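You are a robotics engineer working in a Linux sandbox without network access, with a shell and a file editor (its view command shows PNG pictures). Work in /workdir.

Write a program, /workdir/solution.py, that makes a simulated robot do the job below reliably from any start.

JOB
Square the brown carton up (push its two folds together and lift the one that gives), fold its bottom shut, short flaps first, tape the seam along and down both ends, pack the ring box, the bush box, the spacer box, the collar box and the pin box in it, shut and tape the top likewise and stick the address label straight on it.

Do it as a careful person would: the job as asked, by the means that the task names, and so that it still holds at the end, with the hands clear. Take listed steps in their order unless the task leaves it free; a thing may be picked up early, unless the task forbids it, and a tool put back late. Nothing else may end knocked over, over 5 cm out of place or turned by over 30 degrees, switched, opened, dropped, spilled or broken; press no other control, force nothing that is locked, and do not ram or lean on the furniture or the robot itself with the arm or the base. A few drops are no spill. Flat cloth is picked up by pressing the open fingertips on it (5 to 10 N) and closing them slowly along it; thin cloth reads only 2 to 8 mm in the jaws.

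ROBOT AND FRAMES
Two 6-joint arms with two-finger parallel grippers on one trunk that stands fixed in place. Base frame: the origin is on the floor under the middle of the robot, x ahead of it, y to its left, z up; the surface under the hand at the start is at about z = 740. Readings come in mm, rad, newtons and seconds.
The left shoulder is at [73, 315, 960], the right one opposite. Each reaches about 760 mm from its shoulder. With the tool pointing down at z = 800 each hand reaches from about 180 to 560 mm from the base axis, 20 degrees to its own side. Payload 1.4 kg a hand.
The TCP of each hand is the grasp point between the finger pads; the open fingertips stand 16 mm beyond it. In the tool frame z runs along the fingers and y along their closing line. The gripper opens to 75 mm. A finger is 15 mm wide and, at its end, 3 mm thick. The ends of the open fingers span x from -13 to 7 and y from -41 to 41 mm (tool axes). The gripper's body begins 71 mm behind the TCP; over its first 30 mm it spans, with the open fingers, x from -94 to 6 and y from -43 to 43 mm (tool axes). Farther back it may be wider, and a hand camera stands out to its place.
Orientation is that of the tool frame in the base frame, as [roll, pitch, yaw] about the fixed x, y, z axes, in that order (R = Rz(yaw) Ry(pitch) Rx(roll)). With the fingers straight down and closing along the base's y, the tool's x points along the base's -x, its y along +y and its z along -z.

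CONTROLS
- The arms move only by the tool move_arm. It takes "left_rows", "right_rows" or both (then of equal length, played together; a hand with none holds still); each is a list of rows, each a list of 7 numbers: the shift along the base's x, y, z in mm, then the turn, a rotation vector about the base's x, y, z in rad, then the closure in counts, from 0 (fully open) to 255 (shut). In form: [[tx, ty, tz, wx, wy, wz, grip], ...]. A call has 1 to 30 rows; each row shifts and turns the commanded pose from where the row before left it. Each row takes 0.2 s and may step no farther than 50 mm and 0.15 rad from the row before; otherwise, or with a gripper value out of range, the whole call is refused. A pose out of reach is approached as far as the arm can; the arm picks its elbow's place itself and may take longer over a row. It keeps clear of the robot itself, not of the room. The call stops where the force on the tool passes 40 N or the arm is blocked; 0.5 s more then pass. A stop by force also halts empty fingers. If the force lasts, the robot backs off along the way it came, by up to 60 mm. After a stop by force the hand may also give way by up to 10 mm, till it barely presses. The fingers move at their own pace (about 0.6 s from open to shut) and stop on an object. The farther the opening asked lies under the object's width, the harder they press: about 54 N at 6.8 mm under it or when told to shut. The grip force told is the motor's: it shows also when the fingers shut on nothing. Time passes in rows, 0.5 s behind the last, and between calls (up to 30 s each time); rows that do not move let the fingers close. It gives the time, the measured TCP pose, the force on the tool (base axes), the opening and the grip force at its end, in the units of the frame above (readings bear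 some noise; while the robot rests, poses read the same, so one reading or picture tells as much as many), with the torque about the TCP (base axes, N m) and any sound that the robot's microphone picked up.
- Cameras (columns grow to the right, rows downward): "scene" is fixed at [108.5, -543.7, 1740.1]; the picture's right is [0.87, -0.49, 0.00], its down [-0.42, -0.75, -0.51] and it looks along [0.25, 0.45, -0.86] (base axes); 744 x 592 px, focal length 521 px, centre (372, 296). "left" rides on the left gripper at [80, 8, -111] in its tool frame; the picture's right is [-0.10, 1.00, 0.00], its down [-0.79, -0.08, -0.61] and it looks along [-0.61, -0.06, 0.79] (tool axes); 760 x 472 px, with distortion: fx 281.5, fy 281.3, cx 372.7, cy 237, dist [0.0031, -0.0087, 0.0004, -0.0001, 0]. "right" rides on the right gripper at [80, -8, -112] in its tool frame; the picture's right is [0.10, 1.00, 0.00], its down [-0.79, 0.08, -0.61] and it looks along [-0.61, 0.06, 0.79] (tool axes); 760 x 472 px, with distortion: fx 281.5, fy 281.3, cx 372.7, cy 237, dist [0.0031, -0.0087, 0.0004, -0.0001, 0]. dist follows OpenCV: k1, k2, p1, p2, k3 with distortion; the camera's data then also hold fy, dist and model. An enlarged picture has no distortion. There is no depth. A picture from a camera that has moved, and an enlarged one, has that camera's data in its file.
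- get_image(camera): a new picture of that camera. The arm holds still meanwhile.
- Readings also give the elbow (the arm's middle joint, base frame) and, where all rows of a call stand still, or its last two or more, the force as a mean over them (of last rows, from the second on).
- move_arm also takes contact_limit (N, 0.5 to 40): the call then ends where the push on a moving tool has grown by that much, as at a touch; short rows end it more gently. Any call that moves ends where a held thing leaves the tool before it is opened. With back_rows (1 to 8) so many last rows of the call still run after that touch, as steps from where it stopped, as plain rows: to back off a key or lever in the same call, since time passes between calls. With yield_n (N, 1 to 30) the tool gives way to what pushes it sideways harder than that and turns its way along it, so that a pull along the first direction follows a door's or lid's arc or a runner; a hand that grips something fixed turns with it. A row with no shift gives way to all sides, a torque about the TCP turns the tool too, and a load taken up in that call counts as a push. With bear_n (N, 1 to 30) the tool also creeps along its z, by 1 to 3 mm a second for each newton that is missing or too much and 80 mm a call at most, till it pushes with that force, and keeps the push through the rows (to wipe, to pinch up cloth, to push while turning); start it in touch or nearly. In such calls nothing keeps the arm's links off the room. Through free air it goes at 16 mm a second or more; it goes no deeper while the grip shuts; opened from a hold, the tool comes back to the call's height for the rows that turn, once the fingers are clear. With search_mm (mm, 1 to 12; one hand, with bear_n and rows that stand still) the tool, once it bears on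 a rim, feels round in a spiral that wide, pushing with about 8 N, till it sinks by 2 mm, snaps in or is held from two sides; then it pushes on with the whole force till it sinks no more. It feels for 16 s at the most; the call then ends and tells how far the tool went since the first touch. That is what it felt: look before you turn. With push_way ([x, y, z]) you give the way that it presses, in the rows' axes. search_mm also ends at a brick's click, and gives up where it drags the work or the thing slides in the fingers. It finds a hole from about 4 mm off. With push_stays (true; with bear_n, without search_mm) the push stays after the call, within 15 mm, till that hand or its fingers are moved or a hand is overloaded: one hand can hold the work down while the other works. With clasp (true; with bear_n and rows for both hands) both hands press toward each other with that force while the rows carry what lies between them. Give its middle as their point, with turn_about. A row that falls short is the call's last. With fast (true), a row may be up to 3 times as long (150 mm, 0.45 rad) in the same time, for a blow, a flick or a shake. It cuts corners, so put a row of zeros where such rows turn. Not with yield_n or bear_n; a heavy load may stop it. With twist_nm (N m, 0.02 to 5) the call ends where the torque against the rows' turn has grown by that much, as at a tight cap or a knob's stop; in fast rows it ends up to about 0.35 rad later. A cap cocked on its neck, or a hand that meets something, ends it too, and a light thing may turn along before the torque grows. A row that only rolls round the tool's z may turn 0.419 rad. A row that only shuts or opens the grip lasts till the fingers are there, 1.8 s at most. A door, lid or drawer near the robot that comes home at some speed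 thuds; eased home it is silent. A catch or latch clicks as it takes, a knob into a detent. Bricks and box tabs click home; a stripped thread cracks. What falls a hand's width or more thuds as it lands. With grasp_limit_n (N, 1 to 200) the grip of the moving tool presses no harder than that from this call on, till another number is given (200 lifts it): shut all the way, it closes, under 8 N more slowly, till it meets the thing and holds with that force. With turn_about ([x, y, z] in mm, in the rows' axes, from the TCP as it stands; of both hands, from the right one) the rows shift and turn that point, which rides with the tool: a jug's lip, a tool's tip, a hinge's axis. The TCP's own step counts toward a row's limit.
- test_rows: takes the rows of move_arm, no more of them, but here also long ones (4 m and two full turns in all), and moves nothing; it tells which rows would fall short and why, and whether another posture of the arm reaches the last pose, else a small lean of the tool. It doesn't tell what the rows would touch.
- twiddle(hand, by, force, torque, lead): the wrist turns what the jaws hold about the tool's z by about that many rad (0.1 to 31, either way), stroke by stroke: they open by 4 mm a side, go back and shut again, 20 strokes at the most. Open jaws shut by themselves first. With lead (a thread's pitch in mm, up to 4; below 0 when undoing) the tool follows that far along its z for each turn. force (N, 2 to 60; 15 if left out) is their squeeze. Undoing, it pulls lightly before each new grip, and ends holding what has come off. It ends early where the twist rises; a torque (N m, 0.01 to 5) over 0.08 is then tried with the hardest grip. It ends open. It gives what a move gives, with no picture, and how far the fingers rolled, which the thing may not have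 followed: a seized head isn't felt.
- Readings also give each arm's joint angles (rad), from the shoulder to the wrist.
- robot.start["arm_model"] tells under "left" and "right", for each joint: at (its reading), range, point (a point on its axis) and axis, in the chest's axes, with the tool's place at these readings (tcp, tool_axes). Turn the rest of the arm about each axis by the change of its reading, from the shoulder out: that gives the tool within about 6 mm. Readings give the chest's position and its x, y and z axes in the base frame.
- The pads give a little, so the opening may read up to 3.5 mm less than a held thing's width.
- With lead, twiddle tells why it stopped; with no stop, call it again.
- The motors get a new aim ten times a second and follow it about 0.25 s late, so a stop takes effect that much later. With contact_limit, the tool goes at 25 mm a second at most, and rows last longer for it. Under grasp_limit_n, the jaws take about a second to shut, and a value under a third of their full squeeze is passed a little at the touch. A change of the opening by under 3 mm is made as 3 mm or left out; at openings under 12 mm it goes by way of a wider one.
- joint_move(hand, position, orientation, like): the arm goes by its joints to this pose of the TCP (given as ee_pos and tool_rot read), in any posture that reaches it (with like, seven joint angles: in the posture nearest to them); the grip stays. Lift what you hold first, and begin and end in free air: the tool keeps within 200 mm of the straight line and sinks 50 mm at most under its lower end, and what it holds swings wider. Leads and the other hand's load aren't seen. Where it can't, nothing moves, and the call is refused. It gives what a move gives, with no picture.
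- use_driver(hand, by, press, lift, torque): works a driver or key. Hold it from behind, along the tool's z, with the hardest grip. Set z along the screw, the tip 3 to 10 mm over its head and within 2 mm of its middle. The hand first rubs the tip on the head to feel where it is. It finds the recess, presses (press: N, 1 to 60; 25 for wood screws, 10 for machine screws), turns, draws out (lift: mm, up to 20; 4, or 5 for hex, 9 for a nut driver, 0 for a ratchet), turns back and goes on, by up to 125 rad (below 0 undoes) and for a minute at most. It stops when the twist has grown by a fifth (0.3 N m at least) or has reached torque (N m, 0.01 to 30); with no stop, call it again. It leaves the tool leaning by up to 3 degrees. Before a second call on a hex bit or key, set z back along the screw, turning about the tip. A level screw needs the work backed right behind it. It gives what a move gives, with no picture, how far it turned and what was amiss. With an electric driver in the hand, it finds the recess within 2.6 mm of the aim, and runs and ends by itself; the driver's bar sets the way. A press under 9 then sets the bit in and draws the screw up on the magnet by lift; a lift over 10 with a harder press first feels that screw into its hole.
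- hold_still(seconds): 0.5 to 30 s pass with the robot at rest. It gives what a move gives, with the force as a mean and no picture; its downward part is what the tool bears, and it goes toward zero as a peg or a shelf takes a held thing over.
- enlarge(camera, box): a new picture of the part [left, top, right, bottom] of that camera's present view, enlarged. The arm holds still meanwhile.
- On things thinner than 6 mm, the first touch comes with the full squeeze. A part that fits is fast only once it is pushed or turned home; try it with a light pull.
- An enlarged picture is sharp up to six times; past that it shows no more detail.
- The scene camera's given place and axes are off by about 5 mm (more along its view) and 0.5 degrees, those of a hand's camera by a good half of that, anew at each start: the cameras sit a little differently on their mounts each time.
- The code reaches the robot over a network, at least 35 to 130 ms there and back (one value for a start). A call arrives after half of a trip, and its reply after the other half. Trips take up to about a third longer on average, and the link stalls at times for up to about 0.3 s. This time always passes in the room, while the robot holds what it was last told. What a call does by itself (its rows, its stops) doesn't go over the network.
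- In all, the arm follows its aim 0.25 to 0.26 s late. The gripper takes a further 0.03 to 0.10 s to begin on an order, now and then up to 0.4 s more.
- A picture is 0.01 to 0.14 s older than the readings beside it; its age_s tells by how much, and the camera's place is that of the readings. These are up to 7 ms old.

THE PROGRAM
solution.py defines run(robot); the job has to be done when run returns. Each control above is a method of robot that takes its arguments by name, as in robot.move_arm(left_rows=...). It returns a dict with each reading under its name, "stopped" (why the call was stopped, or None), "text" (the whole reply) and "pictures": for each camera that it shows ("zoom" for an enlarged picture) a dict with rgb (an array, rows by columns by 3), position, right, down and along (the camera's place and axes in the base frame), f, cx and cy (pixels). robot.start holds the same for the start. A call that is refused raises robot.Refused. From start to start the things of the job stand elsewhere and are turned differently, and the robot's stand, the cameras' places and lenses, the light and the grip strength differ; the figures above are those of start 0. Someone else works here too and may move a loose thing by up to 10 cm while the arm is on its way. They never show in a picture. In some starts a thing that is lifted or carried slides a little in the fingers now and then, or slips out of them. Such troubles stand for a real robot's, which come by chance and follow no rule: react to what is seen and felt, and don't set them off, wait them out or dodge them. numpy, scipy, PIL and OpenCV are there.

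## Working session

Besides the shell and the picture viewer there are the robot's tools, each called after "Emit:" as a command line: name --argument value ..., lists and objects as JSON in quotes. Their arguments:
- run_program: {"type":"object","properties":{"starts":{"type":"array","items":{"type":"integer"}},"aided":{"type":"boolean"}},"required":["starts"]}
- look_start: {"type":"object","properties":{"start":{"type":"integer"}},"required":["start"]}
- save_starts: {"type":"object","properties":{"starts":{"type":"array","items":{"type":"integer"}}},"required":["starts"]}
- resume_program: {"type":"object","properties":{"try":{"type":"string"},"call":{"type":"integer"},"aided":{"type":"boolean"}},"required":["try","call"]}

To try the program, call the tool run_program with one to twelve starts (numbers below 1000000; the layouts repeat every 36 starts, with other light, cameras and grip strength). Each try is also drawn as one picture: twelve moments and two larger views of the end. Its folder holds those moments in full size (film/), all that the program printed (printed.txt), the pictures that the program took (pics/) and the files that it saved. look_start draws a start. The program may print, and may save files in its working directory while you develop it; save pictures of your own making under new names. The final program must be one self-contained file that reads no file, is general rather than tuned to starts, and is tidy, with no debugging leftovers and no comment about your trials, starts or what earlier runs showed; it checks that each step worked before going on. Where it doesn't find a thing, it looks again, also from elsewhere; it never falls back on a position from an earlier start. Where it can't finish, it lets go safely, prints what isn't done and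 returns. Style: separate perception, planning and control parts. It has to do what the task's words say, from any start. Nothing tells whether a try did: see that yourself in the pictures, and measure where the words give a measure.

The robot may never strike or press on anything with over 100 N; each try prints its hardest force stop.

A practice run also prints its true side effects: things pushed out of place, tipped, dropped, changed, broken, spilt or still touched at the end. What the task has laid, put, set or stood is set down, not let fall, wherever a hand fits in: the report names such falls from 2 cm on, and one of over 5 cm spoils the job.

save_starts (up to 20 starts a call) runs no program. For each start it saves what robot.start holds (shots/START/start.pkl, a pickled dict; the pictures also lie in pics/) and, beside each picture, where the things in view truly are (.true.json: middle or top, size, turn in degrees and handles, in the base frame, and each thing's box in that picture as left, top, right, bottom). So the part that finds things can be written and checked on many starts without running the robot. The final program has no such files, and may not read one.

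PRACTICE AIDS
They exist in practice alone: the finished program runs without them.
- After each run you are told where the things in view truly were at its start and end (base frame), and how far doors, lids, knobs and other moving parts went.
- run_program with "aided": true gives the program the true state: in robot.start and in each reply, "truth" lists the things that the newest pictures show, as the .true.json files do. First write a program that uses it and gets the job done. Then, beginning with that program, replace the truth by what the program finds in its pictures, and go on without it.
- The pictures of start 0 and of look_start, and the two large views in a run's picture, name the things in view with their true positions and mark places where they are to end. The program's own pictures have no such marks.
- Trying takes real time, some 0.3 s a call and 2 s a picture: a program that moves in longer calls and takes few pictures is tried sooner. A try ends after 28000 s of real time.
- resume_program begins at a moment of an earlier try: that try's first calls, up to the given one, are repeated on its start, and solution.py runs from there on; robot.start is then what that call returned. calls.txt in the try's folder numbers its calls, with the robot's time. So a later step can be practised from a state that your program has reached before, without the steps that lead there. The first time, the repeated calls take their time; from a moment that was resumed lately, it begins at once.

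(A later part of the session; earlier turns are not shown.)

```bash
cd /workdir && cat dev/dev.py dev/p1.py dev/build.py
```

```text
# ---------------- dev only
import pickle, base64, os, sys
np.set_printoptions(precision=1, suppress=True, linewidth=200)
KNOWN={6:([0.14,0.95,-0.28,-0.25,-0.52,-1.55],[-0.34,0.66,0.22,-0.6,0,-3.18]),13:([0.49,0.29,-0.11,1.12,0.37,1.68],[-0.87,0,0.13,1.19,-1.94,-1.8])}
def plain(o):
    if isinstance(o,Pose): return ('POSE',o.p,o.R)
    if isinstance(o,dict): return {k:plain(v) for k,v in o.items()}
    if isinstance(o,list): return [plain(v) for v in o]
    return o
def unplain(o):
    if isinstance(o,tuple) and len(o)==3 and isinstance(o[0],str) and o[0]=='POSE': return Pose(o[1],o[2])
    if isinstance(o,dict): return {k:unplain(v) for k,v in o.items()}
    if isinstance(o,list): return [unplain(v) for v in o]
    return o
class Dev(Rig):
    def __init__(s,robot,start=None,say=True):
        Rig.__init__(s,robot); s.n=0; s.T={}; s.log={}; s.mem={}; s.say=say; s.t=0; s.calls=[]
        s.scene={k:v for k,v in (robot.start.get('pictures') or {}).get('scene',{}).items() if k!='rgb'}
        if RESUME:
            st=unplain(pickle.loads(base64.b64decode(RESUME)))
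            for h in SIDE:
                s[h].__dict__.update(st['arms'][h])
            s.n=st['n']; s.T=st['T']; s.mem=st['mem']; s.scene=st['scene']
        elif start in KNOWN:
            for h,o in zip(SIDE,KNOWN[start]): s[h].offset=vec(*o); s[h].forget_command()
        for t in robot.start.get('truth') or []: s.T[t['name']]=t
    def call(s,name,**a):
        r=Rig.call(s,name,**a); s.n+=1; s.t=r.get('time_s',s.t)
        for t in r.get('truth') or []: s.T[t['name']]=t
        s.calls.append((s.n,name,{k:v for k,v in r.items() if k!='pictures'}))
        for l in s.text.split('\n'):
            if 'out of reach' in l or 'sound' in l.lower() or 'heard' in l or 'microphone' in l: print('  !!',s.n,l[:200])
        if r.get('stopped'): print('  !! stopped',s.n,r['stopped'])
        return r
    def mark(s,what=''):
        s.log[s.n]=pickle.dumps(plain(dict(arms={h:dict(s[h].__dict__) for h in SIDE},n=s.n,T=s.T,mem=s.mem,scene=s.scene)))
        if what: print('== mark',s.n,what,'t',s.t)
    def save(s): s.mark(); pickle.dump((s.log,s.calls),open('log.pkl','wb'))
    def send(s,commands,**o):
        ok=Rig.send(s,commands,**o); s.mark()
        if s.say:
            for h in commands:
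                a=s[h]; print(s.n,h[0].upper(),a.pose.p,'e',a.pose.p-a.aim.p,'dq',-a.miss,'g%.0f'%a.opening)
        return ok
    def move(s,speed=150.0,turn=32.0,push=None,rest=0,**routes):
        for h,r in routes.items():
            for p in ([r] if isinstance(r,Pose) else r):
                q,m=solve_arm(h,p)
                if m<1: print('  !! reach',h,p.p,q,round(m,1)); break
        return Rig.move(s,speed,turn,push,rest,**routes)
    def shot(s,cam='scene'):
        r=s.call('get_image',camera=cam)['pictures'][cam]; s.mark(); return r
    def zoom(s,X,rr):
        p=s.scene; d=np.array(X,float)-p['position']; z=d@p['along']; u=p['cx']+p['f']*(d@p['right'])/z; v=p['cy']+p['f']*(d@p['down'])/z; h=rr*p['f']/z
        W,H=744,592
        r=s.call('enlarge',camera='scene',box=[int(max(0,u-h*W/H)),int(max(0,v-h)),int(min(W,u+h*W/H)),int(min(H,v+h))])['pictures']['zoom']; s.mark(); return r
    def see(s,X,rr=260):
        s.T={k:v for k,v in s.T.items() if 'now' not in v}; s.zoom(X,rr); s.angles()
    def angles(s):
        c=s.T.get('brown carton',{})
        short=lambda k: ''.join(w[0] for w in k.split()[2:4])
        print('   #%d'%s.n,' '.join('%s=%.0f'%(short(k),t['now']) for k,t in sorted(s.T.items(),key=lambda a:a[0].split()[3:4]+a[0].split()[2:3]) if 'now' in t),c.get('centre'),c.get('size'),c.get('yaw'),c.get('tilt'))
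def guarded(f):
    def run(robot):
        import traceback
        g=Dev(robot,START)
        try: f(g)
        except Exception: traceback.print_exc(file=sys.stdout)
        g.save()
    return run
def tipzoom(g,h,w=110): 
    g.call('enlarge',camera=h,box=[372-w,200-int(w*.62),372+w,200+int(w*.62)]); g.mark()
def force(*F): return lambda pose: np.r_[vec(*F),0,0,0]
def carton(g):
    t=g.T['brown carton']; return flat_pose(t['centre'][0],t['centre'][1],t['yaw']+90)
TIP=(0,0,16)
def gun_pose(g):
    t=g.T['red tape gun']; return flat_pose(*t['centre'][:2],t['yaw'],t['centre'][2])@Pose(vec(-93,-17.5,0),np.eye(3))
def solids(g):
    S={}
    for k,t in g.T.items():
        if k.endswith('box'): S[k]=Block(flat_pose(*t['centre'][:2],t['yaw'],t['centre'][2]),vec(*t['size'])/2)
    if 'red tape gun' in g.T:
        G=gun_pose(g); S['roll']=Drum(Pose(G.at(131,26,0),G.R),54,29); S['handle']=block(G,(-60,-10,-18),(65,10,18)); S['head']=block(G,(180,-45,-29),(247,0,29))
    if 'address label' in g.T:
        t=g.T['address label']; S['feeder']=block(flat_pose(*t['centre'][:2],t['yaw']+90),(-57,-60,0),(90,60,76))
    S['plate']=BASE_PLATE
    return S
def check(g,h,pose,gap,name=''):
    P=arm_points(h,pose,gap); bad={k:round(clearance(P,[s])) for k,s in solids(g).items() if clearance(P,[s])<8}
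    if bad or P[:,2].min()<TABLE-10: print('  ?? near',name,h,bad,'zmin %.0f'%P[:,2].min())
def opened(g): return max([abs(t['now']-(180 if 'back' in k else 0)) for k,t in g.T.items() if 'wall' in k] or [0])
ROLLER=vec(235,-33,0)
def grasp(s,flip): return Pose(vec(s,0,0),rot_z(180*flip)@DOWN)
def load(mass,com,F=(0,0,0),at=(0,0,0)):
    def f(pose):
        W=vec(0,0,9.81*mass); Fv=vec(*F)
        return np.r_[W+Fv,(np.cross(pose.R@com,W)+np.cross(pose.R@vec(*at),Fv))/1000]
    return f
def showgun(g):
    t=g.T['red tape gun']; print('   gun',{k:v for k,v in t.items() if k not in('box','name','size')},[k for k in g.T if 'tape' in k and k!='red tape gun'])
def gun_at(S,u,z,th):
    gx=vec(-sin(th),0,-cos(th)); gy=vec(-cos(th),0,sin(th)); R=np.column_stack([gx,gy,np.cross(gx,gy)])
    return S@placed((u,0,z),R,ROLLER)
def look_pose(at,frm,h='left',roll=0):
    # tool pose whose camera sits at frm and sees `at` above the fingertips in the picture
    d=unit(vec(*at)-vec(*frm)); R=axes(d,-UP if abs(d[2])<0.95 else vec(-1,0,0))@rot_z(roll)@rot_y(17)
    return placed(frm,R,(80,0,-111))
GUN_W=4.0; GUN_COM=vec(100,15,0)
def hold_gun(g,Gp): g['right'].load=(GUN_W,Gp.inverse().at(GUN_COM)) if Gp else None
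def pick_gun(g,G,Gp):
    P=G@Gp; g.jaws(right=50); g.swing(right=P.shifted(0,0,110)); g.move(80,right=P.shifted(0,0,25)); g.settle('right'); g.move(50,right=P); g.settle('right'); g.jaws(3,right=0); hold_gun(g,Gp)
    g.move(80,right=P.shifted(0,0,110))
def put_gun(g,G,Gp):
    P=G@Gp; g.swing(right=P.shifted(0,0,110)); g.move(70,right=P.shifted(0,0,-1)); hold_gun(g,None); g.move(right=P); g.jaws(3,right=50); g.move(right=P.shifted(0,0,130))
def body(g):
    # centre of the walls from the truth of opposite walls
    T=g.T; a,b=vec(*T['brown carton']['centre']),vec(*T['brown carton back wall']['centre']); return (a+b)/2
def clasp(h,C,x,z,out=0,p0=25,beta=30):
    s=SIDE[h]; m=vec(cos(p0),0,-sin(p0))
    return C@placed((x,s*(124+out),z),axes(cos(beta)*vec(0,-s,0)+sin(beta)*m,-m),(5,0,16))
def tip_over(g,C,goal,x,z,half0,half1,gap=70):
    # C: level frame at the walls' centre; goal: level frame at the centre afterwards
    g.jaws(left=gap,right=gap)
    both=lambda C,out=0:{h:clasp(h,C,x,z,out) for h in SIDE}
    for h in SIDE: check(g,h,both(C,30)[h],gap)
    g.swing(**both(C.shifted(0,0,70),50)); g.move(**both(C,30)); g.move(60,**both(C,6)); g.settle(*SIDE)
    sq={h:(lambda pose,s=s:wrench(pose,C.R@vec(0,-9*s,0.6),(5,0,16))) for h,s in SIDE.items()}
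    g.move(30,push=sq,rest=2,**both(C,-1)); g.see(C.p)
    path=[]
    for a in np.linspace(0,90,10):
        F=C.toward(goal,a/90); low=max(half0*cos(a)+half1*sin(a),0)
        path.append(Pose(vec(*F.p[:2],TABLE+low+14),F.R@rot_y(a)))
    g.move(90,25,push=sq,**{h:[both(F)[h] for F in path] for h in SIDE}); g.see(C.p)
    E=Pose(goal.p,goal.R@rot_y(90))
    g.move(30,push=sq,**both(E)); g.see(C.p)
    g.move(30,rest=1,**both(E,2)); g.move(80,**both(E,35)); g.see(C.p)
    g.move(**both(E.shifted(0,0,60),70))
def margin(h,poses): return min(solve_arm(h,p)[1] for p in poses)
def short_tip(h,S,a,out=0):
    # S: level frame at the height of the short flaps' hinges
    s=SIDE[h]; t=np.interp(a,[0,110,172],[55,42,2]); n=4.5+out; r=np.interp(a,[0,90,120,160],[62,54,54,62])
    p=(0,s*(120-r*sin(a)+n*cos(a)),r*cos(a)+n*sin(a))
    R=rot_y(-np.interp(a,[0,100],[18,0]))@axes((0,-s*sin(t),-cos(t)),(0,s,0))
    return S@placed(p,R,(np.interp(a,[0,90,150],[-6,3,6]),0,16))
def flap_push(S,s,full=2.8):
    def f(pose):
        p=S.local(pose.at(TIP)); a=deg(math.atan2(120-s*p[1],p[2]))
        return wrench(pose,S.R@vec(0,-s*cos(a),-sin(a))*full*np.clip(a/60,0,1),TIP)
    return f
def fold_shorts(g,S,tops=(150,)):
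    both=lambda a,**k:{h:short_tip(h,S,a,**k) for h in SIDE}
    push={h:flap_push(S,s) for h,s in SIDE.items()}
    g.jaws(left=0,right=0); g.swing(**both(0,out=35)); g.move(60,**both(0,out=6)); g.settle(*SIDE)
    a0=0
    for top in tops:
        g.move(70,push=push,**{h:[both(a)[h] for a in np.linspace(a0,top,12)] for h in SIDE}); g.see(S.p,200); a0=75
        g.move(70,**{h:[both(a)[h] for a in np.linspace(top,a0,8)] for h in SIDE}); g.see(S.p,200)
    g.move(70,**{h:both(a0)[h].shifted(0,SIDE[h]*70,50) for h in SIDE}); g.see(S.p,200)
def long_tip(h,S,k,a,r=68,out=0,y=16):
    # k=-1 near flap, +1 far flap
    s=SIDE[h]; n=4.5+out+(np.interp(a,[0,40],[11,0]) if k>0 else 2)
    p=(k*(85-r*sin(a)+n*cos(a)),s*y,4+r*cos(a)+n*sin(a))
    lean=np.interp(a,[0,90],[25,0]) if k<0 else np.interp(a,[0,40],[12,0])*-1
    z=rot_y(k*lean)@vec(0,-s*sin(50),-cos(50))
    return S@placed(p,axes(z,(0,s,0)),(3,0,16))
def fold_longs(g,S,ks,top=92):
    both=lambda a,**k:{h:long_tip(h,S,ks[h],a,**k) for h in SIDE}
    g.swing(**{h:p.shifted(0,SIDE[h]*30,60) for h,p in both(0,out=25).items()}); g.move(80,**both(0,out=15)); g.settle(*SIDE)
    for a0,a1 in ((0,45),(45,top)):
        g.move(70,**{h:[both(a)[h] for a in np.linspace(a0,a1,5)] for h in SIDE}); g.see(S.p,200)
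    g.move(70,**{h:[both(a)[h] for a in np.linspace(top,20,6)]+[both(20)[h].shifted(0,SIDE[h]*90,50)] for h in SIDE}); g.see(S.p,200)
def long_push(S,k,full=4.5):
    def f(pose):
        p=S.local(pose.at(TIP)); a=deg(math.atan2(85-k*p[0],p[2]-4))-4
        return wrench(pose,S.R@vec(-k*cos(a),0,-sin(a))*full*np.clip((a+5)/25,0,1),TIP)
    return f
def shift_carton(g,C,goal,p0=50,gap=70,z=0):
    g.jaws(left=gap,right=gap)
    both=lambda C,out=0:{h:clasp(h,C,0,z,out,p0) for h in SIDE}
    g.swing(**both(C,50)); g.move(60,**both(C,6)); g.settle(*SIDE)
    sq=lambda C:{h:(lambda pose,s=s:wrench(pose,C.R@vec(0,-9*s,0.6),(5,0,16))) for h,s in SIDE.items()}
    g.move(30,push=sq(C),rest=2,**both(C,-1))
    path=[C.shifted(0,0,15)]+[C.toward(goal,t).shifted(0,0,15) for t in (.5,1)]+[goal]
    g.move(80,25,push=sq(C.toward(goal,.5)),**{h:[both(F)[h] for F in path] for h in SIDE})
    g.move(30,rest=1,**both(goal,2)); g.move(80,**both(goal,50)); g.see(goal.p)
def hold_pose(S,u,z,t=48):
    # S: x along the seam toward the left, origin on the shut flaps
    return S@placed((u,0,z),axes((-sin(t),0,-cos(t)),(1,0,0)),(3,0,16))
def hold_flaps(g,S,u=70,F=10):
    g.jaws(left=72); g.swing(left=hold_pose(S,u+30,120)); g.move(80,left=hold_pose(S,u,66)); g.settle('left'); g.see(S.p,200)
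    for z,f,gap in ((25,5,72),(5,9,60),(0,F,36)):
        g['left'].grip=closure(gap)
        g.move(50,push={'left':lambda p:wrench(p,vec(0,0,-f),TIP)},rest=1,left=hold_pose(S,u,z)); g.see(S.p,200)
        print('hold',S.local(g['left'].pose.at(3,0,16)),g['left'].opening)
def gpush(Gp,S,Fu,Fz):
    r=Gp.inverse().at(ROLLER)
    return {'right':lambda p:wrench(p,S.R@vec(Fu,0,Fz),r)}
def roller(g,S,Gp):
    G=g['right'].pose@Gp.inverse(); L=S.inverse()@G
    return np.r_[L.at(ROLLER),deg(math.atan2(-L.R[0,0],-L.R[2,0]))]
def tapes(g): print('   tape',{k:{a:b for a,b in v.items() if a not in('box','name')} for k,v in g.T.items() if 'tape' in k})
def centre(g):
    t=g.T['brown carton']; Y=flat_pose(*t['centre'][:2],t['yaw']+90,t['centre'][2]); return Y@Pose(vec(87,0,0),np.eye(3))
from scipy.spatial import cKDTree
GUNP=np.vstack([shell((-60,-10,-18),(65,10,18)),shell((180,-45,-29),(247,0,29)),shell((65,-30,-29),(180,0,-25))]+[ring((131,26,z),r,20) for z in(-25,0,25) for r in (54,30)])
def apart(PL,PR,Gp,gap=40):
    return cKDTree(np.vstack([(PR@Gp.inverse()).at(GUNP),arm_points('right',PR,20)])).query(arm_points('left',PL,gap))[0].min()
UPPER=shell((-32,-34,-30),(32,34,295),32.0)
def whole(h,P,gap):
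    up=arm_links(h,solve_arm(h,P)[0])[0]; return np.vstack([arm_points(h,P,gap),up.at(UPPER)])
def apart(PL,PR,Gp,gap=20):
    A=whole('left',PL,gap); return int(cKDTree(whole('right',PR,20)).query(A)[0].min()),int(cKDTree((PR@Gp.inverse()).at(GUNP)).query(A)[0].min())
def back(S,z): return placed(S.at(55,30,z),rot_z(-33)@rot_y(-46)@DOWN@rot_z(-42),TIP)
def inspect_left(g,S,Gp):
    q1=solve_arm('left',back(S,50))[0]
    g.move(60,left=back(S,50),right=gun_at(S,160,-45,88)@Gp)
    for q in ((q1[0]-5,18,68,45,85,40),(-45,18,68,45,85,40)): g.swing(left=tool_pose('left',vec(*q)))
    g.move(right=[gun_at(S,200,30,70)@Gp,gun_at(S,150,130,30)@Gp,gun_at(S,-100,100,0)@Gp])
    g.swing(left=look_pose(S.at(124,0,-30),S.at(290,0,50))); g.shot('left')
import sys,glob,pickle,base64
# build.py exp.py start [run call]
exp=sys.argv[1]; start=int(sys.argv[2]); res=''
if len(sys.argv)>3:
    d=glob.glob('/workdir/runs/%s*'%sys.argv[3]); d=[x for x in d if x.endswith('start%d'%start)] or d
    log,_=pickle.load(open(d[0]+'/log.pkl','rb')); res=base64.b64encode(log[int(sys.argv[4])]).decode(); print(d[0])
src=''.join(open(f).read() for f in sorted(glob.glob('/workdir/src/*.py')))
src+='\nSTART=%d\nRESUME=%r\n'%(start,res)+open('/workdir/dev/dev.py').read()
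for e in exp.split(','): src+=open('/workdir/dev/%s.py'%e).read()
open('/workdir/solution.py','w').write(src); compile(src,'solution.py','exec')
```

```bash
cd /workdir && for e in 17 18 19 20 21 22; do echo "--- e$e"; cat dev/e$e.py; done; cat dev/lay.py dev/lib.py dev/last.py
```

```text
--- e17
@guarded
def run(g):
    K=carton(g)
    def L(y,z,lean): return K@placed((-30,y,z),rot_x(-lean)@rot_y(10)@DOWN,(0,-3,16))
    def R(y,z,lean): return K@placed((0,y,z),rot_x(lean)@rot_z(-90)@DOWN,(6,0,16))
    def at(th,back=0): return R(-122-170*cos(th)-back,170*sin(th)-8,5)
    def release(a,b):
        g.move(50,right=[at(t) for t in np.linspace(a,b,6)]); g.see(K.at(0,-80,60))
    release(70,60); release(60,50); 
    g.move(left=L(124,0,42)); check(g,'left',L(124,0,42),0)
    for top in (105,118):
        g.move(50,right=[at(t) for t in np.linspace(50,top,12)]); g.see(K.at(0,-80,60)); print(g['right'].force)
        release(top,85); release(85,70); release(70,55)
    g.call('hold_still',seconds=10); g.see(K.at(0,-80,60))
--- e18
@guarded
def run(g):
    K=carton(g)
    a=g['right'].aim
    g.move(100,right=[a.shifted(0,0,30),a.shifted(0,-40,45)]); g.see(K.at(0,-80,60))
    g.call('hold_still',seconds=3); g.see(K.at(0,-80,60))
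    a=g['left'].aim
    g.move(100,left=[a.shifted(0,15,10),a.shifted(0,25,100)]); g.see(K.at(0,-80,60))
    g.call('hold_still',seconds=10); g.see(K.at(0,-80,60))
--- e19
@guarded
def run(g):
    K=carton(g)
    g.call('hold_still',seconds=12); g.see(K.at(0,-80,60))
    a=g['right'].aim
    g.move(100,right=[a.shifted(0,0,30),a.shifted(0,-40,45)]); g.see(K.at(0,-80,60))
    a=g['left'].aim
    g.move(100,left=[a.shifted(0,15,10),a.shifted(0,25,150)]); g.see(K.at(0,-80,60))
    K=carton(g); th=opened(g); H=170*sin(th)+5; y=120-170*cos(th)-110
    # left presses the back wall's far half? no: just bend the back bottom flap outward with the right fingers
    R=rot_y(-50)@rot_z(-90)@DOWN
    def P(a,r=70,n=-4): return K@placed((-51-r*cos(a)+n*sin(a),y,H+r*sin(a)+n*cos(a)),rot_y(-55+max(0,a)*0.4)@rot_z(-75)@DOWN,TIP)
    g.move(right=[P(-15,105).shifted(0,0,150),P(-15,105)]); check(g,'right',P(-15,105),0)
    g.move(60,right=P(-15,65)); g.see(K.at(0,-80,60))
    for top in (30,60,90,120):
        g.move(70,right=[P(a,65) for a in np.linspace(-15,top,8)]); g.see(K.at(0,-80,60))
        g.move(70,right=[P(a,65) for a in np.linspace(top,-15,8)]); g.see(K.at(0,-80,60))
--- e20
@guarded
def run(g):
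    K=carton(g)
    def L(y,z,lean): return K@placed((-30,y,z),rot_x(-lean)@rot_y(10)@DOWN,(0,-3,16))
    def R(y,z,lean): return K@placed((0,y,z),rot_x(lean)@rot_z(-90)@DOWN,(6,0,16))
    def at(th,back=0): return R(-121-170*cos(th)-back,170*sin(th)-10,8)
    g.move(left=L(124,0,50)); g.see(K.at(0,-40,60))
    g.move(50,right=[at(t) for t in np.linspace(90,115,6)]); g.see(K.at(0,-40,60)); print(g['right'].force)
    g.move(50,right=[at(t) for t in np.linspace(115,135,6)]); g.see(K.at(0,-40,60)); print(g['right'].force)
    a=g['right'].aim
    g.move(50,right=[a.shifted(0,-30,25),a.shifted(0,-60,60)]); g.see(K.at(0,-40,60))
    g.move(50,right=[a.shifted(0,-120,90)]); g.see(K.at(0,-40,60))
    g.call('hold_still',seconds=3); g.see(K.at(0,-80,60))
    a=g['left'].aim
    g.move(100,left=[a.shifted(0,25,15),a.shifted(0,65,100)]); g.see(K.at(0,-80,60))
    g.call('hold_still',seconds=10); g.see(K.at(0,-80,60))
--- e21
ROLLER=vec(235,-33,0)
def grasp(s,flip): return Pose(vec(s,0,0),rot_z(180*flip)@DOWN)
def load(mass,com,F=(0,0,0),at=(0,0,0)):
    def f(pose):
        W=vec(0,0,9.81*mass); Fv=vec(*F)
        return np.r_[W+Fv,(np.cross(pose.R@com,W)+np.cross(pose.R@vec(*at),Fv))/1000]
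    return f
def showgun(g):
    t=g.T['red tape gun']; print('   gun',{k:v for k,v in t.items() if k!='box'})
@guarded
def run(g):
    for h in SIDE: g.home_command(h,g[h].pose)
    G=gun_pose(g); K=carton(g); g.mem['G']=G
    P=G@grasp(10,0)
    g.move(right=P.shifted(0,0,100)); g.settle('right'); g.jaws(right=50); g.move(80,right=P); g.settle('right'); g.jaws(3,right=0); g.see(G.p,200); showgun(g)
    g.move(60,right=P.shifted(0,0,90)); g.see(G.p,200); showgun(g); g.call('hold_still',seconds=1); print(g.text)
    G2=flat_pose(330,-250,-70,769); P2=G2@grasp(10,0)
    g.move(right=P2.shifted(0,0,90)); g.see(G.p,200); showgun(g)
    g.move(60,right=P2); g.see(G.p,200); showgun(g); g.jaws(3,right=50); g.move(right=P2.shifted(0,0,120)); g.see(G2.p,250); showgun(g)
    G2=gun_pose(g); P3=G2@grasp(45,1).shifted(0,0,0)
    g.swing(right=P3.shifted(0,0,130)); g.settle('right'); g.shot('right'); g.mark('over'); check(g,'right',P3,50)
--- e22
@guarded
def run(g):
    G2=gun_pose(g); Gp=grasp(45,1); P3=G2@Gp; K=carton(g)
    com=Gp.inverse().at(100,15,0); tip=Gp.inverse().at(ROLLER)
    W=lambda *F: {'right':load(0.4,com,F or (0,0,0),tip)}
    g.move(80,right=P3); g.settle('right'); g.jaws(3,right=0); g.see(G2.p,200); showgun(g)
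    g.move(80,push=W(),right=P3.shifted(0,0,150)); g.see(G2.p,200); showgun(g)
    S=flat_pose(480,-100,95,754)
    g.swing(push=W(),right=gun_at(S,-80,70,10)@Gp,left=placed((490,90,800),rot_x(-35)@DOWN,TIP)); g.jaws(left=0); g.settle('right'); g.see(S.at(-80,0,80),180); showgun(g)
    print(g['right'].pose.at(tip),g['right'].force)
    g.move(60,push={'left':force(0,0,-10)},left=placed((490,90,752),rot_x(-35)@DOWN,TIP))
    g.mark('ready')
    def go(u,z,th,*F):
        g.move(50,push=W(*F),right=gun_at(S,u,z,th)@Gp); g.see(S.at(u-40,0,30),130); print('   roller',S.local(g['right'].pose.at(tip)),'F',g['right'].force); showgun(g)
    go(-80,12,10); go(-80,12,10,0,0,-6); go(-50,12,10,0,0,-6); go(0,12,10,0,0,-6); go(50,12,10,0,0,-6); g.mark('laid')
    go(50,12,-20,0,0,-6); go(50,12,-45,0,0,-6); go(50,14,-55,0,0,-6); go(50,60,-55)
exec(open('/workdir/dev/lib.py').read())
import json
def layout(s):
    T={}
    for c in ('scene','left','right'):
        t=json.load(open(f'/workdir/shots/{s}/pics/000_{c}.true.json'))
        for x in (t if isinstance(t,list) else t['things']): T[x['name']]=x
    return T
if __name__=='__main__':
  tiles=[]
  for s in range(36):
    T=layout(s); im=np.full((330,620,3),255,np.uint8)
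    px=lambda P: np.int32(np.c_[(620-P[:,1])*0.48,(790-P[:,0])*0.48])
    def rect(c,yaw,l,w,col,off=(0,0)):
        K=flat_pose(c[0],c[1],yaw); P=K.at(np.array([[a*l/2+off[0],b*w/2+off[1],0] for a,b in((1,1),(1,-1),(-1,-1),(-1,1))])); cv2.polylines(im,[px(P)],True,col,2)
    for k,t in T.items():
        if k=='brown carton': rect(t['centre'],t['yaw']+90,272,410,(30,90,150),(0,-85)); rect(t['centre'],t['yaw']+90,101,240,(30,90,150))
        elif 'box' in k: rect(t['centre'],t['yaw'],t['size'][0],t['size'][1],dict(ring=(255,0,0),bush=(0,200,230),spacer=(0,160,0),collar=(130,130,130),pin=(0,0,255))[k.split()[0]])
        elif 'label' in k: rect(t['centre'],t['yaw'],120,140,(0,0,0))
        elif 'gun' in k:
            rect(t['centre'],t['yaw'],125,20,(0,0,200),(-90,-17.5)); K=flat_pose(*t['centre'][:2],t['yaw'])
            cv2.circle(im,tuple(px(K.at(38,8.5,0)[None])[0].tolist()),26,(0,120,255),2); cv2.circle(im,tuple(px(K.at(142,-50,0)[None])[0].tolist()),6,(0,0,0),2)
        elif 'spool' in k or 'pad' in k: rect(t['centre'],t['yaw'],t['size'][0],t['size'][1],(200,200,200))
    dx=T['twine spool']['centre'][0]-560 if 'twine spool' in T else T['delivery note pad']['centre'][0]-480 if 'delivery note pad' in T else None
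    dy=T['twine spool']['centre'][1]+520 if 'twine spool' in T else T['delivery note pad']['centre'][1]-520 if 'delivery note pad' in T else None
    if dx is not None:
        cv2.polylines(im,[px(np.array([[210+dx,700],[210+dx,-700]]))],False,(90,90,90),1); cv2.polylines(im,[px(np.array([[650+dx,200+dy],[650+dx,-200+dy]]))],False,(90,90,90),3)
    for y in(300,-300): cv2.circle(im,tuple(px(np.array([[120,y]]))[0].tolist()),6,(0,0,0),-1)
    cv2.putText(im,f'{s} {dx} {dy}',(5,20),0,0.7,(0,0,0),2); im[-1]=0; im[:,-1]=0; tiles.append(im)
  for k in range(2):
    cv2.imwrite(f'/workdir/view/lay{k}.png',np.vstack([np.hstack(tiles[18*k+3*i:18*k+3*i+3]) for i in range(6)]))
import glob
for _f in sorted(glob.glob('/workdir/src/*.py')): exec(compile(open(_f).read(),_f,'exec'))
START=None;RESUME=''
exec(open('/workdir/dev/dev.py').read())
import glob,sys,os
sys.path.insert(0,'/workdir/dev'); from mont import mont
# last.py n cols w [pattern] [run]
d=sorted(glob.glob('/workdir/runs/%s*'%(sys.argv[5] if len(sys.argv)>5 else '')))[-1]; fs=sorted(glob.glob(d+'/pics/%s.png'%(sys.argv[4] if len(sys.argv)>4 else '*zoom')))[-int(sys.argv[1]):]
mont(fs,'/workdir/view/m.png',int(sys.argv[2]),int(sys.argv[3])); print(d,len(fs))
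```

View /workdir/start0/pics/000_scene.png

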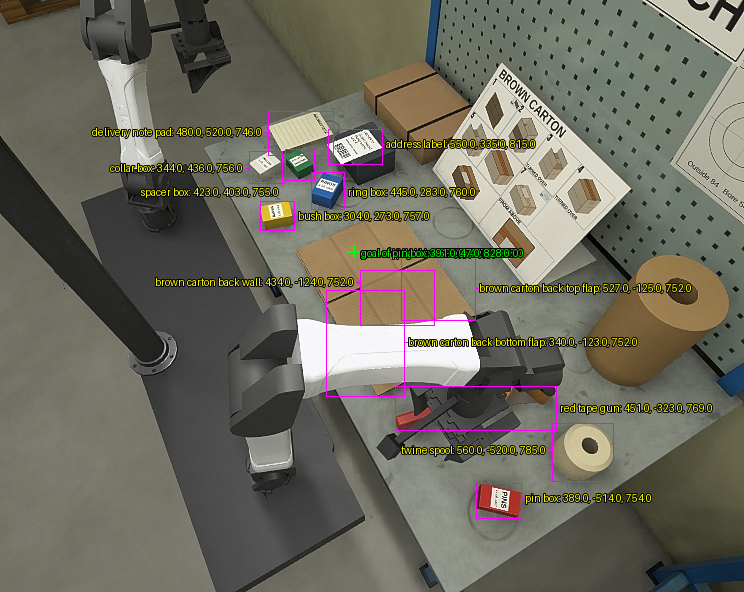

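```bash
cd /workdir && for e in 10 11 12 13 14 15 16; do echo "--- e$e"; cat dev/e$e.py; done; ls runs
```

```text
--- e10
@guarded
def run(g):
    t=g.T['brown carton']; K=flat_pose(t['centre'][0],t['centre'][1],t['yaw']+90); g.mem['K']=K
    TIP=(0,0,16)
    def L(y,z,lean): return K@placed((-20,y,z),rot_x(-lean)@rot_y(-12)@DOWN,TIP)
    def R(y,z,lean): return K@placed((-20,y,z),rot_x(lean)@rot_y(-15)@DOWN,TIP)
    for h in SIDE: g.home_command(h,g[h].pose.shifted(10,0,10))
    for h in SIDE: g[h].grip=SHUT
    g.swing(left=L(135,120,0),right=R(-303,120,20))
    g.move(left=L(135,25,0),right=R(-303,25,20)); g.settle('left','right')
    g.move(40,left=L(135,-3,0),right=R(-303,-3,20))
    g.see(K.at(0,-80,60))
    g.move(30,left=L(122,-3,0),right=R(-284,-2,20))
    g.see(K.at(0,-80,60))
    def at(th):
        C=vec(-120-170*cos(th),170*sin(th)); d=unit(vec(120,4)-C)
        P=C+d*max(0,8-th/6)+vec(-2,-6)*min(1,th/10)+vec(0,-8)*min(1,th/60)
        return L(122,-2,np.clip(th-45,0,60)),R(P[0],P[1],20+th*0.2)
    def arc(a,b):
        P=[at(t) for t in np.arange(a,b+0.1,4.0)]
        g.move(70,left=[p[0] for p in P],right=[p[1] for p in P]); g.see(K.at(0,-80,60))
    arc(2,22); arc(26,58); arc(62,90)
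    g.move(50,right=g['right'].aim.shifted(0,-60,0)); g.see(K.at(0,-80,60))
    g.call('hold_still',seconds=5); g.see(K.at(0,-80,60))
--- e11
@guarded
def run(g):
    K=carton(g)
    def L(y,z,lean): return K@placed((0,y,z),rot_x(-lean)@rot_y(-12)@DOWN,TIP)
    def R(y,z,lean): return K@placed((0,y,z),rot_x(lean)@rot_y(-12)@DOWN,TIP)
    for h in SIDE: g.home_command(h,g[h].pose.shifted(10,0,10))
    for h in SIDE: g[h].grip=SHUT
    g.swing(left=L(70,120,0),right=R(-200,120,0))
    g.move(left=L(70,25,0),right=R(-200,25,0)); g.settle('left','right')
    for z in (15,10,5,0,-5,-10): g.move(40,left=L(70,z,0),right=R(-200,z,0))
    K=flat_pose(420,30,0)
    g.move(80,left=L(70,-10,0),right=R(-200,-10,0))
    g.move(80,left=L(70,40,0),right=R(-200,40,0))
    g.see(K.at(0,-80,60)); K=carton(g)
    g.move(left=L(135,40,0),right=R(-310,40,40)); g.settle('left','right')
    g.move(40,left=L(135,-6,0),right=R(-310,-6,40)); g.mark('down')
    g.see(K.at(0,-80,60)); tipzoom(g,'right'); tipzoom(g,'left')
    for y in (-290,-280,-270,-260):
        g.move(30,left=L(122,-6,0),right=R(y,-6,40))
        g.see(K.at(0,-80,60)); tipzoom(g,'right')
    tipzoom(g,'left')
    for y,z in ((-258,10),(-256,25),(-252,45)):
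        g.move(30,right=R(y,z,40))
        g.see(K.at(0,-80,60)); tipzoom(g,'right')
--- e12
@guarded
def run(g):
    K=carton(g)
    def L(y,z,lean): return K@placed((0,y,z),rot_x(-lean)@rot_y(-12)@DOWN,TIP)
    def R(y,z,lean): return K@placed((0,y,z),rot_x(lean)@rot_y(-12)@DOWN,TIP)
    def Q(y,z,lean): return K@placed((0,y,z),rot_x(lean)@rot_y(-5)@DOWN,(0,-39,16))
    for h in SIDE: g.home_command(h,g[h].pose.shifted(10,0,10))
    for h in SIDE: g[h].grip=SHUT
    g.swing(left=L(70,120,0),right=R(-200,120,0))
    g.move(left=L(70,25,0),right=R(-200,25,0))
    g.move(40,left=L(70,-10,0),right=R(-200,-10,0))
    K=flat_pose(405,50,0)
    g.move(80,left=L(70,-10,0),right=R(-200,-10,0))
    g.move(80,left=L(70,50,0),right=R(-200,50,0))
    g.see(K.at(0,-80,60)); K=carton(g); g['right'].grip=OPEN
    g.move(left=L(135,40,0),right=Q(-305,40,32)); check(g,'right',Q(-305,0,32),75); check(g,'left',L(135,0,0),0)
    g.move(40,left=L(135,-6,0),right=Q(-305,-6,32)); g.mark('down')
    g.see(K.at(0,-80,60)); tipzoom(g,'right',180)
    for y in (-285,-272):
        g.move(30,left=L(122,-6,0),right=Q(y,-6,32))
        g.see(K.at(0,-80,60)); tipzoom(g,'right',180)
    for y,z in ((-270,10),(-268,25),(-264,45),(-255,70)):
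        g.move(30,right=Q(y,z,32))
        g.see(K.at(0,-80,60)); tipzoom(g,'right',180)
--- e13
@guarded
def run(g):
    K=carton(g)
    for h in SIDE: g[h].aim=g[h].pose
    for F in (4,7,10,13,16,20,25):
        g.move(30,push={'left':force(0,-F,-1),'right':force(0,F,0)},rest=3,left=g['left'].aim,right=g['right'].aim)
        print('F',F,g['left'].force,g['right'].force)
        g.see(K.at(0,-80,60))
        if max(abs(t['now']-(178 if 'back' in k else 2)) for k,t in g.T.items() if 'wall' in k)>15: break
--- e14
def opened(g): return max([abs(t['now']-(178 if 'back' in k else 2)) for k,t in g.T.items() if 'wall' in k] or [0])
@guarded
def run(g):
    K=carton(g)
    def L(y,z,lean): return K@placed((0,y,z),rot_x(-lean)@rot_z(90)@DOWN,(6,0,16))
    def R(y,z,lean): return K@placed((0,y,z),rot_x(lean)@rot_z(-90)@DOWN,(6,0,16))
    print(L(0,0,0).R[:,0],R(0,0,0).R[:,0])
    g.move(left=L(100,90,8),right=R(-260,90,-6))
    g.move(left=L(130,30,8),right=R(-300,30,-6)); check(g,'right',R(-300,0,-6),0); check(g,'left',L(130,0,8),0)
    g.move(40,left=L(130,-4,8),right=R(-300,-4,-6)); g.mark('down')
    g.move(30,left=L(120,-3,8),right=R(-290,-3,-6))
    g.see(K.at(0,-80,60)); tipzoom(g,'right',180); tipzoom(g,'left',180)
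    for F in (8,16,24,32):
        g.move(30,push={'left':force(0,-F,0),'right':force(0,F,0)},rest=3,left=g['left'].aim,right=g['right'].aim)
        print('F',F,g['left'].force,g['right'].force)
        g.see(K.at(0,-80,60))
        if opened(g)>15: return
    for z in (8,16,30,50):
        g.move(30,push={'left':force(0,-F,0),'right':force(0,F,F*z/410)},rest=3,left=g['left'].aim,right=R(-290,z,-6-z/7))
        g.see(K.at(0,-80,60))
        if opened(g)>15: return
--- e15
@guarded
def run(g):
    K=carton(g); g.say=False
    def L(y,z,lean,yaw=90): return K@placed((0,y,z),rot_x(-lean)@rot_z(yaw)@DOWN,(6*sin(yaw),3*cos(yaw)*-1,16))
    def R(y,z,lean): return K@placed((0,y,z),rot_x(lean)@rot_z(-90)@DOWN,(6,0,16))
    for F in (5,9,13,17,21,25):
        P=lambda z:{'left':force(0,-F,0),'right':force(0,F,F*z/410)}
        g.move(30,push=P(0),rest=1,left=L(120,-1,8),right=R(-290,0,-6))
        g.move(30,push=P(25),rest=1,left=L(120,-1,8),right=R(-290,25,-8))
        print('F',F,g['left'].force,g['right'].force,g['right'].pose.p)
        g.see(K.at(0,-80,60))
        if opened(g)>6: break
        g.move(30,push=P(0),rest=1,left=L(120,-1,8),right=R(-290,0,-6))
    g.say=True
    def at(th):
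        return L(121,0,8+np.clip((th-30)*0.25,0,30),np.clip(90-(th-15)*3,0,90)),R(-122-170*cos(th),170*sin(th)-4,-6+th*0.1)
    def arc(a,b,F=2):
        P=[at(t) for t in np.linspace(a,b,8)]
        g.move(70,push={'left':force(0,-F,0),'right':force(0,F,0)},left=[p[0] for p in P],right=[p[1] for p in P]); g.see(K.at(0,-80,60))
    arc(14,30,8); arc(30,50,3); arc(50,70); arc(70,90); g.mark('square')
    g.move(50,right=g['right'].aim.shifted(0,-60,0)); g.see(K.at(0,-80,60))
    g.call('hold_still',seconds=5); g.see(K.at(0,-80,60))
--- e16
@guarded
def run(g):
    K=carton(g)
    def L(y,z,lean,yaw=90): return K@placed((0,y,z),rot_x(-lean)@rot_z(yaw)@DOWN,(6*sin(yaw),3*cos(yaw)*-1,16))
    def R(y,z,lean): return K@placed((0,y,z),rot_x(lean)@rot_z(-90)@DOWN,(6,0,16))
    def at(th):
        return L(123,0,8+np.clip((th-30)*0.3,0,30),np.clip(90-(th-20)*3,0,90)),R(-121-170*cos(th),170*sin(th)-2,-6+th*0.1)
    def arc(a,b,F=2):
        P=[at(t) for t in np.linspace(a,b,8)]
        g.move(70,push={'left':force(0,-F,0),'right':force(0,F,0)},left=[p[0] for p in P],right=[p[1] for p in P]); g.see(K.at(0,-80,60)); print(g['right'].force)
    arc(27,45,3); arc(45,65); arc(65,90); g.mark('square')
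    for d in (10,20,30):
        g.move(50,right=g['right'].aim.shifted(0,-d,0)); g.see(K.at(0,-80,60))
    g.call('hold_still',seconds=5); g.see(K.at(0,-80,60))
003_start11
003_start6
003_start9
004_start3
005_start24
005_start26
005_start6
006_start13
006_start6
007_start9
008_start11
009_start11
010_start6
011_start6
012_start6
013_start6
014_start6
015_start6
016_start6
017_start6
018_start6
019_start6
020_start6
021_start6
022_start6
023_start6
024_start1
024_start2
024_start6
025_start6
026_start6
027_start6
028_start6
029_start6
030_start6
031_start6
032_start6
033_start6
034_start6
035_start6
036_start6
037_start6
038_start6
039_start6
040_start6
041_start6
042_start6
043_start6
044_start6
```

```bash
cd /workdir && for e in 23 24 25 26 27 28 29 30 31 32 33 34 35 36 37 38; do echo "--- e$e"; cat dev/e$e.py; done
```

```text
--- e23
@guarded
def run(g):
    Gp=grasp(45,1); K=carton(g)
    com=Gp.inverse().at(100,15,0); tip=Gp.inverse().at(ROLLER)
    W=lambda *F: {'right':load(0.4,com,F or (0,0,0),tip)}
    S=flat_pose(480,-100,95,754)
    def go(u,z,th,*F,see=1):
        g.move(50,push=W(*F),right=gun_at(S,u,z,th)@Gp); print('   roller',S.local(g['right'].pose.at(tip)),'F',g['right'].force)
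        if see: g.see(S.at(u-40,0,10),110)
    go(50,12,40,0,0,-6); go(50,60,40); go(-80,60,40)
    go(-80,12,40,0,0,-6,see=0); go(-80,12,40,0,0,-16); go(-50,12,40,0,0,-16); go(0,12,40,0,0,-16); go(0,50,40)
--- e24
@guarded
def run(g):
    g.say=False
    rng=np.random.default_rng(1); D=[]
    for h in SIDE: g.home_command(h,g[h].pose)
    cur={h:solve_arm(h,g[h].sent)[0] for h in SIDE}
    def go(Q,n,kind):
        cm={h:[tool_pose(h,cur[h]+(Q[h]-cur[h])*s) for s in (np.interp(np.arange(1,n+1)/n,[0,.7,1],[0,.85,1]))] for h in SIDE}
        ok=g.send(cm)
        for h in SIDE: D.append((h,kind,cur[h].copy(),Q[h].copy(),g[h].read.copy(),g[h].force.copy())); cur[h]=Q[h]
        if not ok:
            print('stop',g.stopped)
            for h in SIDE: g.home_command(h,g[h].pose); cur[h]=solve_arm(h,g[h].sent)[0]
    for k in range(14):
        Q={}
        for h,s in SIDE.items():
            while 1:
                P=Pose(vec(rng.uniform(280,560),s*rng.uniform(130,450),rng.uniform(900,1020)),rot_x(rng.uniform(-30,30))@rot_y(-rng.uniform(0,70))@rot_z(rng.uniform(-60,60))@DOWN)
                q,m=solve_arm(h,P)
                if m>12 and arm_points(h,P,75)[:,2].min()>870: break
            Q[h]=q
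        n=int(max(np.abs(Q[h]-cur[h]).max() for h in SIDE)/6)+4
        go(Q,n,'big')
        for i in range(5):
            go({h:cur[h]+rng.uniform(-1,1,6)*vec(1.2,2.5,2.5,2.5,2,2) for h in SIDE},2,'small')
        g.call('hold_still',seconds=2)
        for h in SIDE: D.append((h,'hold',cur[h].copy(),cur[h].copy(),g[h].read.copy(),g[h].force.copy()))
    pickle.dump(D,open('fr.pkl','wb'))
--- e25
@guarded
def run(g):
    g.move(right=g['right'].aim.shifted(0,-150,20))
    G=flat_pose(390,-385,-3,769)@Pose(vec(1,0,0),np.eye(3))
    pick_gun(g,G,grasp(10,0)); g.mem['park']=flat_pose(330,-260,-70,769); put_gun(g,g.mem['park'],grasp(10,0)); g.see(vec(400,-100,800),300); g.mark('parked')
    C=flat_pose(386,33,-3,828)
    tip_over(g,C,flat_pose(410,0,0,877),0,35,87,137); g.mark('stood')
    for k,t in g.T.items():
        if 'carton' in k: print(t)
--- e26
@guarded
def run(g):
    S=flat_pose(409,2,1,923)
    g.swing(**{h:short_tip(h,S,0,out=70) for h in SIDE})
    for h in SIDE: g.home_command(h,g[h].aim)
    fold_shorts(g,S); g.mark('shorts')
    fold_longs(g,S,{'left':1,'right':-1}); g.mark('longs')
    g.call('hold_still',seconds=5); g.see(S.p,200)
--- e27
@guarded
def run(g):
    S=flat_pose(411,4,0.5,923)
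    fold_shorts(g,S,(140,152,164)); g.mark('shorts')
    fold_longs(g,flat_pose(413,5,0,923),{'left':1,'right':-1}); g.mark('longs')
--- e28
@guarded
def run(g):
    g.say=False
    S=flat_pose(413,10,0,923)
    both=lambda a,**k:{h:short_tip(h,S,a,**k) for h in SIDE}
    push={h:flap_push(S,s,5) for h,s in SIDE.items()}
    g.move(**both(70))
    g.move(70,push=push,**{h:[both(a)[h] for a in np.linspace(70,177,12)] for h in SIDE}); g.see(S.p,200)
    g.move(70,**{h:[both(a)[h] for a in np.linspace(177,75,8)]+[both(75)[h].shifted(0,SIDE[h]*70,50)] for h in SIDE}); g.see(S.p,200); g.mark('deep')
    # reopen the left flap with the right hand; the left hand is kept away
    g.move(left=g['left'].aim.shifted(0,130,0))
    def P(a,n=-8,r=70): return S@placed((0,120-r*sin(a)+n*cos(a),r*cos(a)+n*sin(a)),rot_y(-15)@axes((0,sin(50),-cos(50)),(0,-1,0)),TIP)
    g.move(right=[P(100,-12,105).shifted(0,-20,60),P(100,-12,105)]); g.move(50,right=P(100,-14,76))
    for a in (45,):
        g.move(60,right=[P(b,-6,74) for b in np.linspace(100,0,8)]); g.see(S.p,200)
        g.move(60,right=g['right'].aim.shifted(0,-40,60)); g.see(S.p,200)
--- e29
@guarded
def run(g):
    g.say=False
    S=flat_pose(413,13,0,923); ks={'left':1,'right':-1}
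    both=lambda a,**k:{h:long_tip(h,S,ks[h],a,**k) for h in SIDE}
    push={h:long_push(S,ks[h],5) for h in SIDE}
    for a0,a1 in ((0,30),(30,55),(55,80),(80,93)):
        g.move(70,push=push,**{h:[both(a)[h] for a in np.linspace(a0,a1,5)] for h in SIDE}); g.see(S.p,200)
        for h in SIDE: print(h,g[h].pose.p-g[h].aim.p,g[h].force,g[h].miss)
    g.mark('longs down')
--- e30
@guarded
def run(g):
    g.say=False
    S=flat_pose(417,12,2,923); ks={'left':1,'right':-1}
    both=lambda a,**k:{h:long_tip(h,S,ks[h],a,**k) for h in SIDE}
    g.move(50,push={h:long_push(S,ks[h],6.5) for h in SIDE},**both(95)); g.see(S.p,200)
    g.move(70,**{h:[both(a)[h] for a in np.linspace(90,30,6)]+[both(30)[h].shifted(0,SIDE[h]*90,50)] for h in SIDE}); g.see(S.p,200); g.mark('creased')
    shift_carton(g,flat_pose(417,12,2,877),flat_pose(435,-35,20,877)); g.mark('shifted')
    g.move(left=g['left'].aim.shifted(0,40,90),right=g['right'].aim.shifted(0,-40,90))
    g.see(vec(380,-300,770)); G=gun_pose(g); Gp=grasp(45,1); pick_gun(g,G,Gp); g.see(G.p); showgun(g); g.mark('gun')
    g.see(vec(435,-35,900)); t=g.T['brown carton inside top']; print(t)
    S=flat_pose(t['centre'][0],t['centre'][1],t['yaw']+180,931); g.mem['S']=S
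    hold_flaps(g,S); g.mark('held')
--- e31
@guarded
def run(g):
    g.say=False
    S=flat_pose(479,-19,110,931); Gp=grasp(45,1); g.mem['S']=S
    g.swing(right=gun_at(S,-215,10,-15)@Gp); g.settle('right'); print(roller(g,S,Gp))
    hold_flaps(g,S); g.mark('held')
--- e32
@guarded
def run(g):
    g.say=False
    S=g.mem['S']; Gp=grasp(45,1)
    def go(v,Fu,Fz,*pts,rest=0,see=True):
        g.move(v,push=gpush(Gp,S,Fu,Fz),rest=rest,right=[gun_at(S,*p)@Gp for p in pts]); print(g.n,pts[-1],roller(g,S,Gp),g['right'].force)
        if see: g.see(S.at(pts[-1][0]*.7,0,0),130)
    g.move(left=hold_pose(S,70,30)); g.jaws(left=72); g.move(left=hold_pose(S,70,75))
    hold_flaps(g,S,0,13); g.mark('held')
    go(80,0,0,(-160,-50,-15),see=False); g.settle('right'); g.mark('ready')
    go(30,6,0,(-136,-50,-15),rest=2)
    go(30,3,0,(-136,-20,-15))
    go(30,0,0,(-138,40,-15)); tapes(g)
    go(30,0,0,(-105,40,-15)); g.mark('over')
    go(30,0,-5,(-100,12,-12),rest=1)
    go(40,1.5,-5,(-50,12,-10)); g.mark('run')
--- e33
@guarded
def run(g):
    g.say=False
    S0=g.mem['S']; S=flat_pose(475,3,112,931); Gp=grasp(45,1)
    def go(v,Fu,Fz,*pts,rest=0,see=True):
        g.move(v,push=gpush(Gp,S,Fu,Fz),rest=rest,right=[gun_at(S,*p)@Gp for p in pts]); print(g.n,pts[-1],roller(g,S,Gp),g['right'].force)
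        if see: g.see(S.at(pts[-1][0]*.5,0,0),170)
    g.move(60,left=[hold_pose(S0,15,15),hold_pose(S0,60,50)]); g.see(S.p,170)
    g.move(left=[hold_pose(S0,200,60)]); g.swing(left=tool_pose('left',vec(-60,20,85,75,90,-50))); g.see(S.p,170); g.mark('free')
    go(40,0.5,-5,(0,12,0))
    go(40,0.5,-5,(60,12,15))
    go(40,0.5,-4,(108,12,30)); g.mark('end')
    go(40,0,0,(150,18,60)); 
    go(40,0,0,(146,-45,62)); g.mark('down')
    go(20,-1,0,(136,-45,62))
    go(20,-1,0,(138,-45,45))
    go(20,-1,0,(140,-45,30))
    go(40,0,0,(180,-45,30))
--- e34
@guarded
def run(g):
    g.say=False
    S=flat_pose(475,3,112,931); Gp=grasp(45,1)
    def go(v,Fu,Fz,*pts,rest=0,see=False):
        g.move(v,push=gpush(Gp,S,Fu,Fz),rest=rest,right=[gun_at(S,*p)@Gp for p in pts]); r=roller(g,S,Gp)
        print(g.n,pts[-1],r)
        if see or 'snap' in g.text: g.see(S.at(100,0,-20),110)
        return 'rip' in g.text
    w=131
    for v in (20,35,48):
        go(40,0,0,(w+v-14,-45,60))
        a=g['right']; P=gun_at(S,w-14,-45,60)@Gp
        g.send({'right':a.commands([P,P],None)}); print('tap',v*5,roller(g,S,Gp)); hit='rip' in g.text
        g.see(S.at(100,0,-20),110); w=S.local(centre(g).p)[0]+135
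        if hit: break
--- e35
@guarded
def run(g):
    g.say=False
    S=flat_pose(475,-3,112,931); Gp=grasp(45,1)
    g.move(right=gun_at(S,-100,100,0)@Gp)
    put_gun(g,flat_pose(340,-290,-70,769),Gp); g.mark('gun down')
    L=look_pose(S.at(124,0,-30),S.at(290,0,50)); R=look_pose(S.at(-124,0,-30),S.at(-240,110,60))
    print(solve_arm('left',L),solve_arm('right',R))
    g.swing(left=L,right=R); g.shot('left'); g.shot('right'); g.mark('looked')
--- e36
@guarded
def run(g):
    g.say=False
    S=flat_pose(472,1,112,931); Gp=grasp(45,1)
    g.move(40,right=gun_at(S,45,-45,60)@Gp); g.see(S.p,200); C=centre(g); S=flat_pose(C.p[0],C.p[1],C.yaw+90,931); g.mem['S']=S; print(S.p,S.yaw)
    g.move(60,right=[gun_at(S,150,-45,60)@Gp,gun_at(S,150,-45,88)@Gp]); g.settle('right')
    g.jaws(left=20); q1=solve_arm('left',back(S,50))[0]
    for q in ((-45,18,68,45,85,40),(q1[0]-5,18,68,45,85,40)):
        P=tool_pose('left',vec(*q)); print(P.p,apart(P,g['right'].pose,Gp)); g.swing(left=P)
    g.swing(left=back(S,30)); g.settle('left')
    def go(v,F,*pts,rest=1):
        g.move(v,push={**gpush(Gp,S,-F,0),'left':lambda p:wrench(p,S.R@vec(F*.5,0,-12),TIP)},rest=rest,left=back(S,-2),right=[gun_at(S,*p)@Gp for p in pts]); r=roller(g,S,Gp)
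        print(g.n,F,pts[-1],r,S.local(g['left'].pose.at(TIP)))
        return 'rip' in g.text or 'snap' in g.text or g.stopped
    go(30,0,(150,-45,88)); g.see(S.p,200); g.mark('backed')
    for F in (0,1,2,3,4,5,6,8):
        if go(30,F,(135,-45,88)): break
    g.see(S.p,200); g.mark('stuck')
--- e37
@guarded
def run(g):
    g.say=False
    inspect_left(g,g.mem['S'],grasp(45,1))
--- e38
@guarded
def run(g):
    g.say=False
    S=g.mem['S']; Gp=grasp(45,1)
    def go(v,F,*pts,rest=1):
        g.move(v,push={**gpush(Gp,S,-F,0),'left':lambda p:wrench(p,S.R@vec(F*.5,0,-12),TIP)},rest=rest,left=back(S,-2),right=[gun_at(S,*p)@Gp for p in pts]); r=roller(g,S,Gp)
        print(g.n,F,pts[-1],r,S.local(g['left'].pose.at(TIP)))
        return 'rip' in g.text or 'snap' in g.text or g.stopped
    go(30,0,(146,-14,88))
    go(30,0,(136,-14,88))
    go(30,7,(135,-14,88))
    go(25,7,(135,-52,88)); g.mark('stuck')
    inspect_left(g,S,Gp)
    g.move(left=g['left'].aim.shifted(0,60,40))
    put_gun(g,flat_pose(330,-330,-70,769),Gp); g.see(S.p); g.mark('gun down')
```

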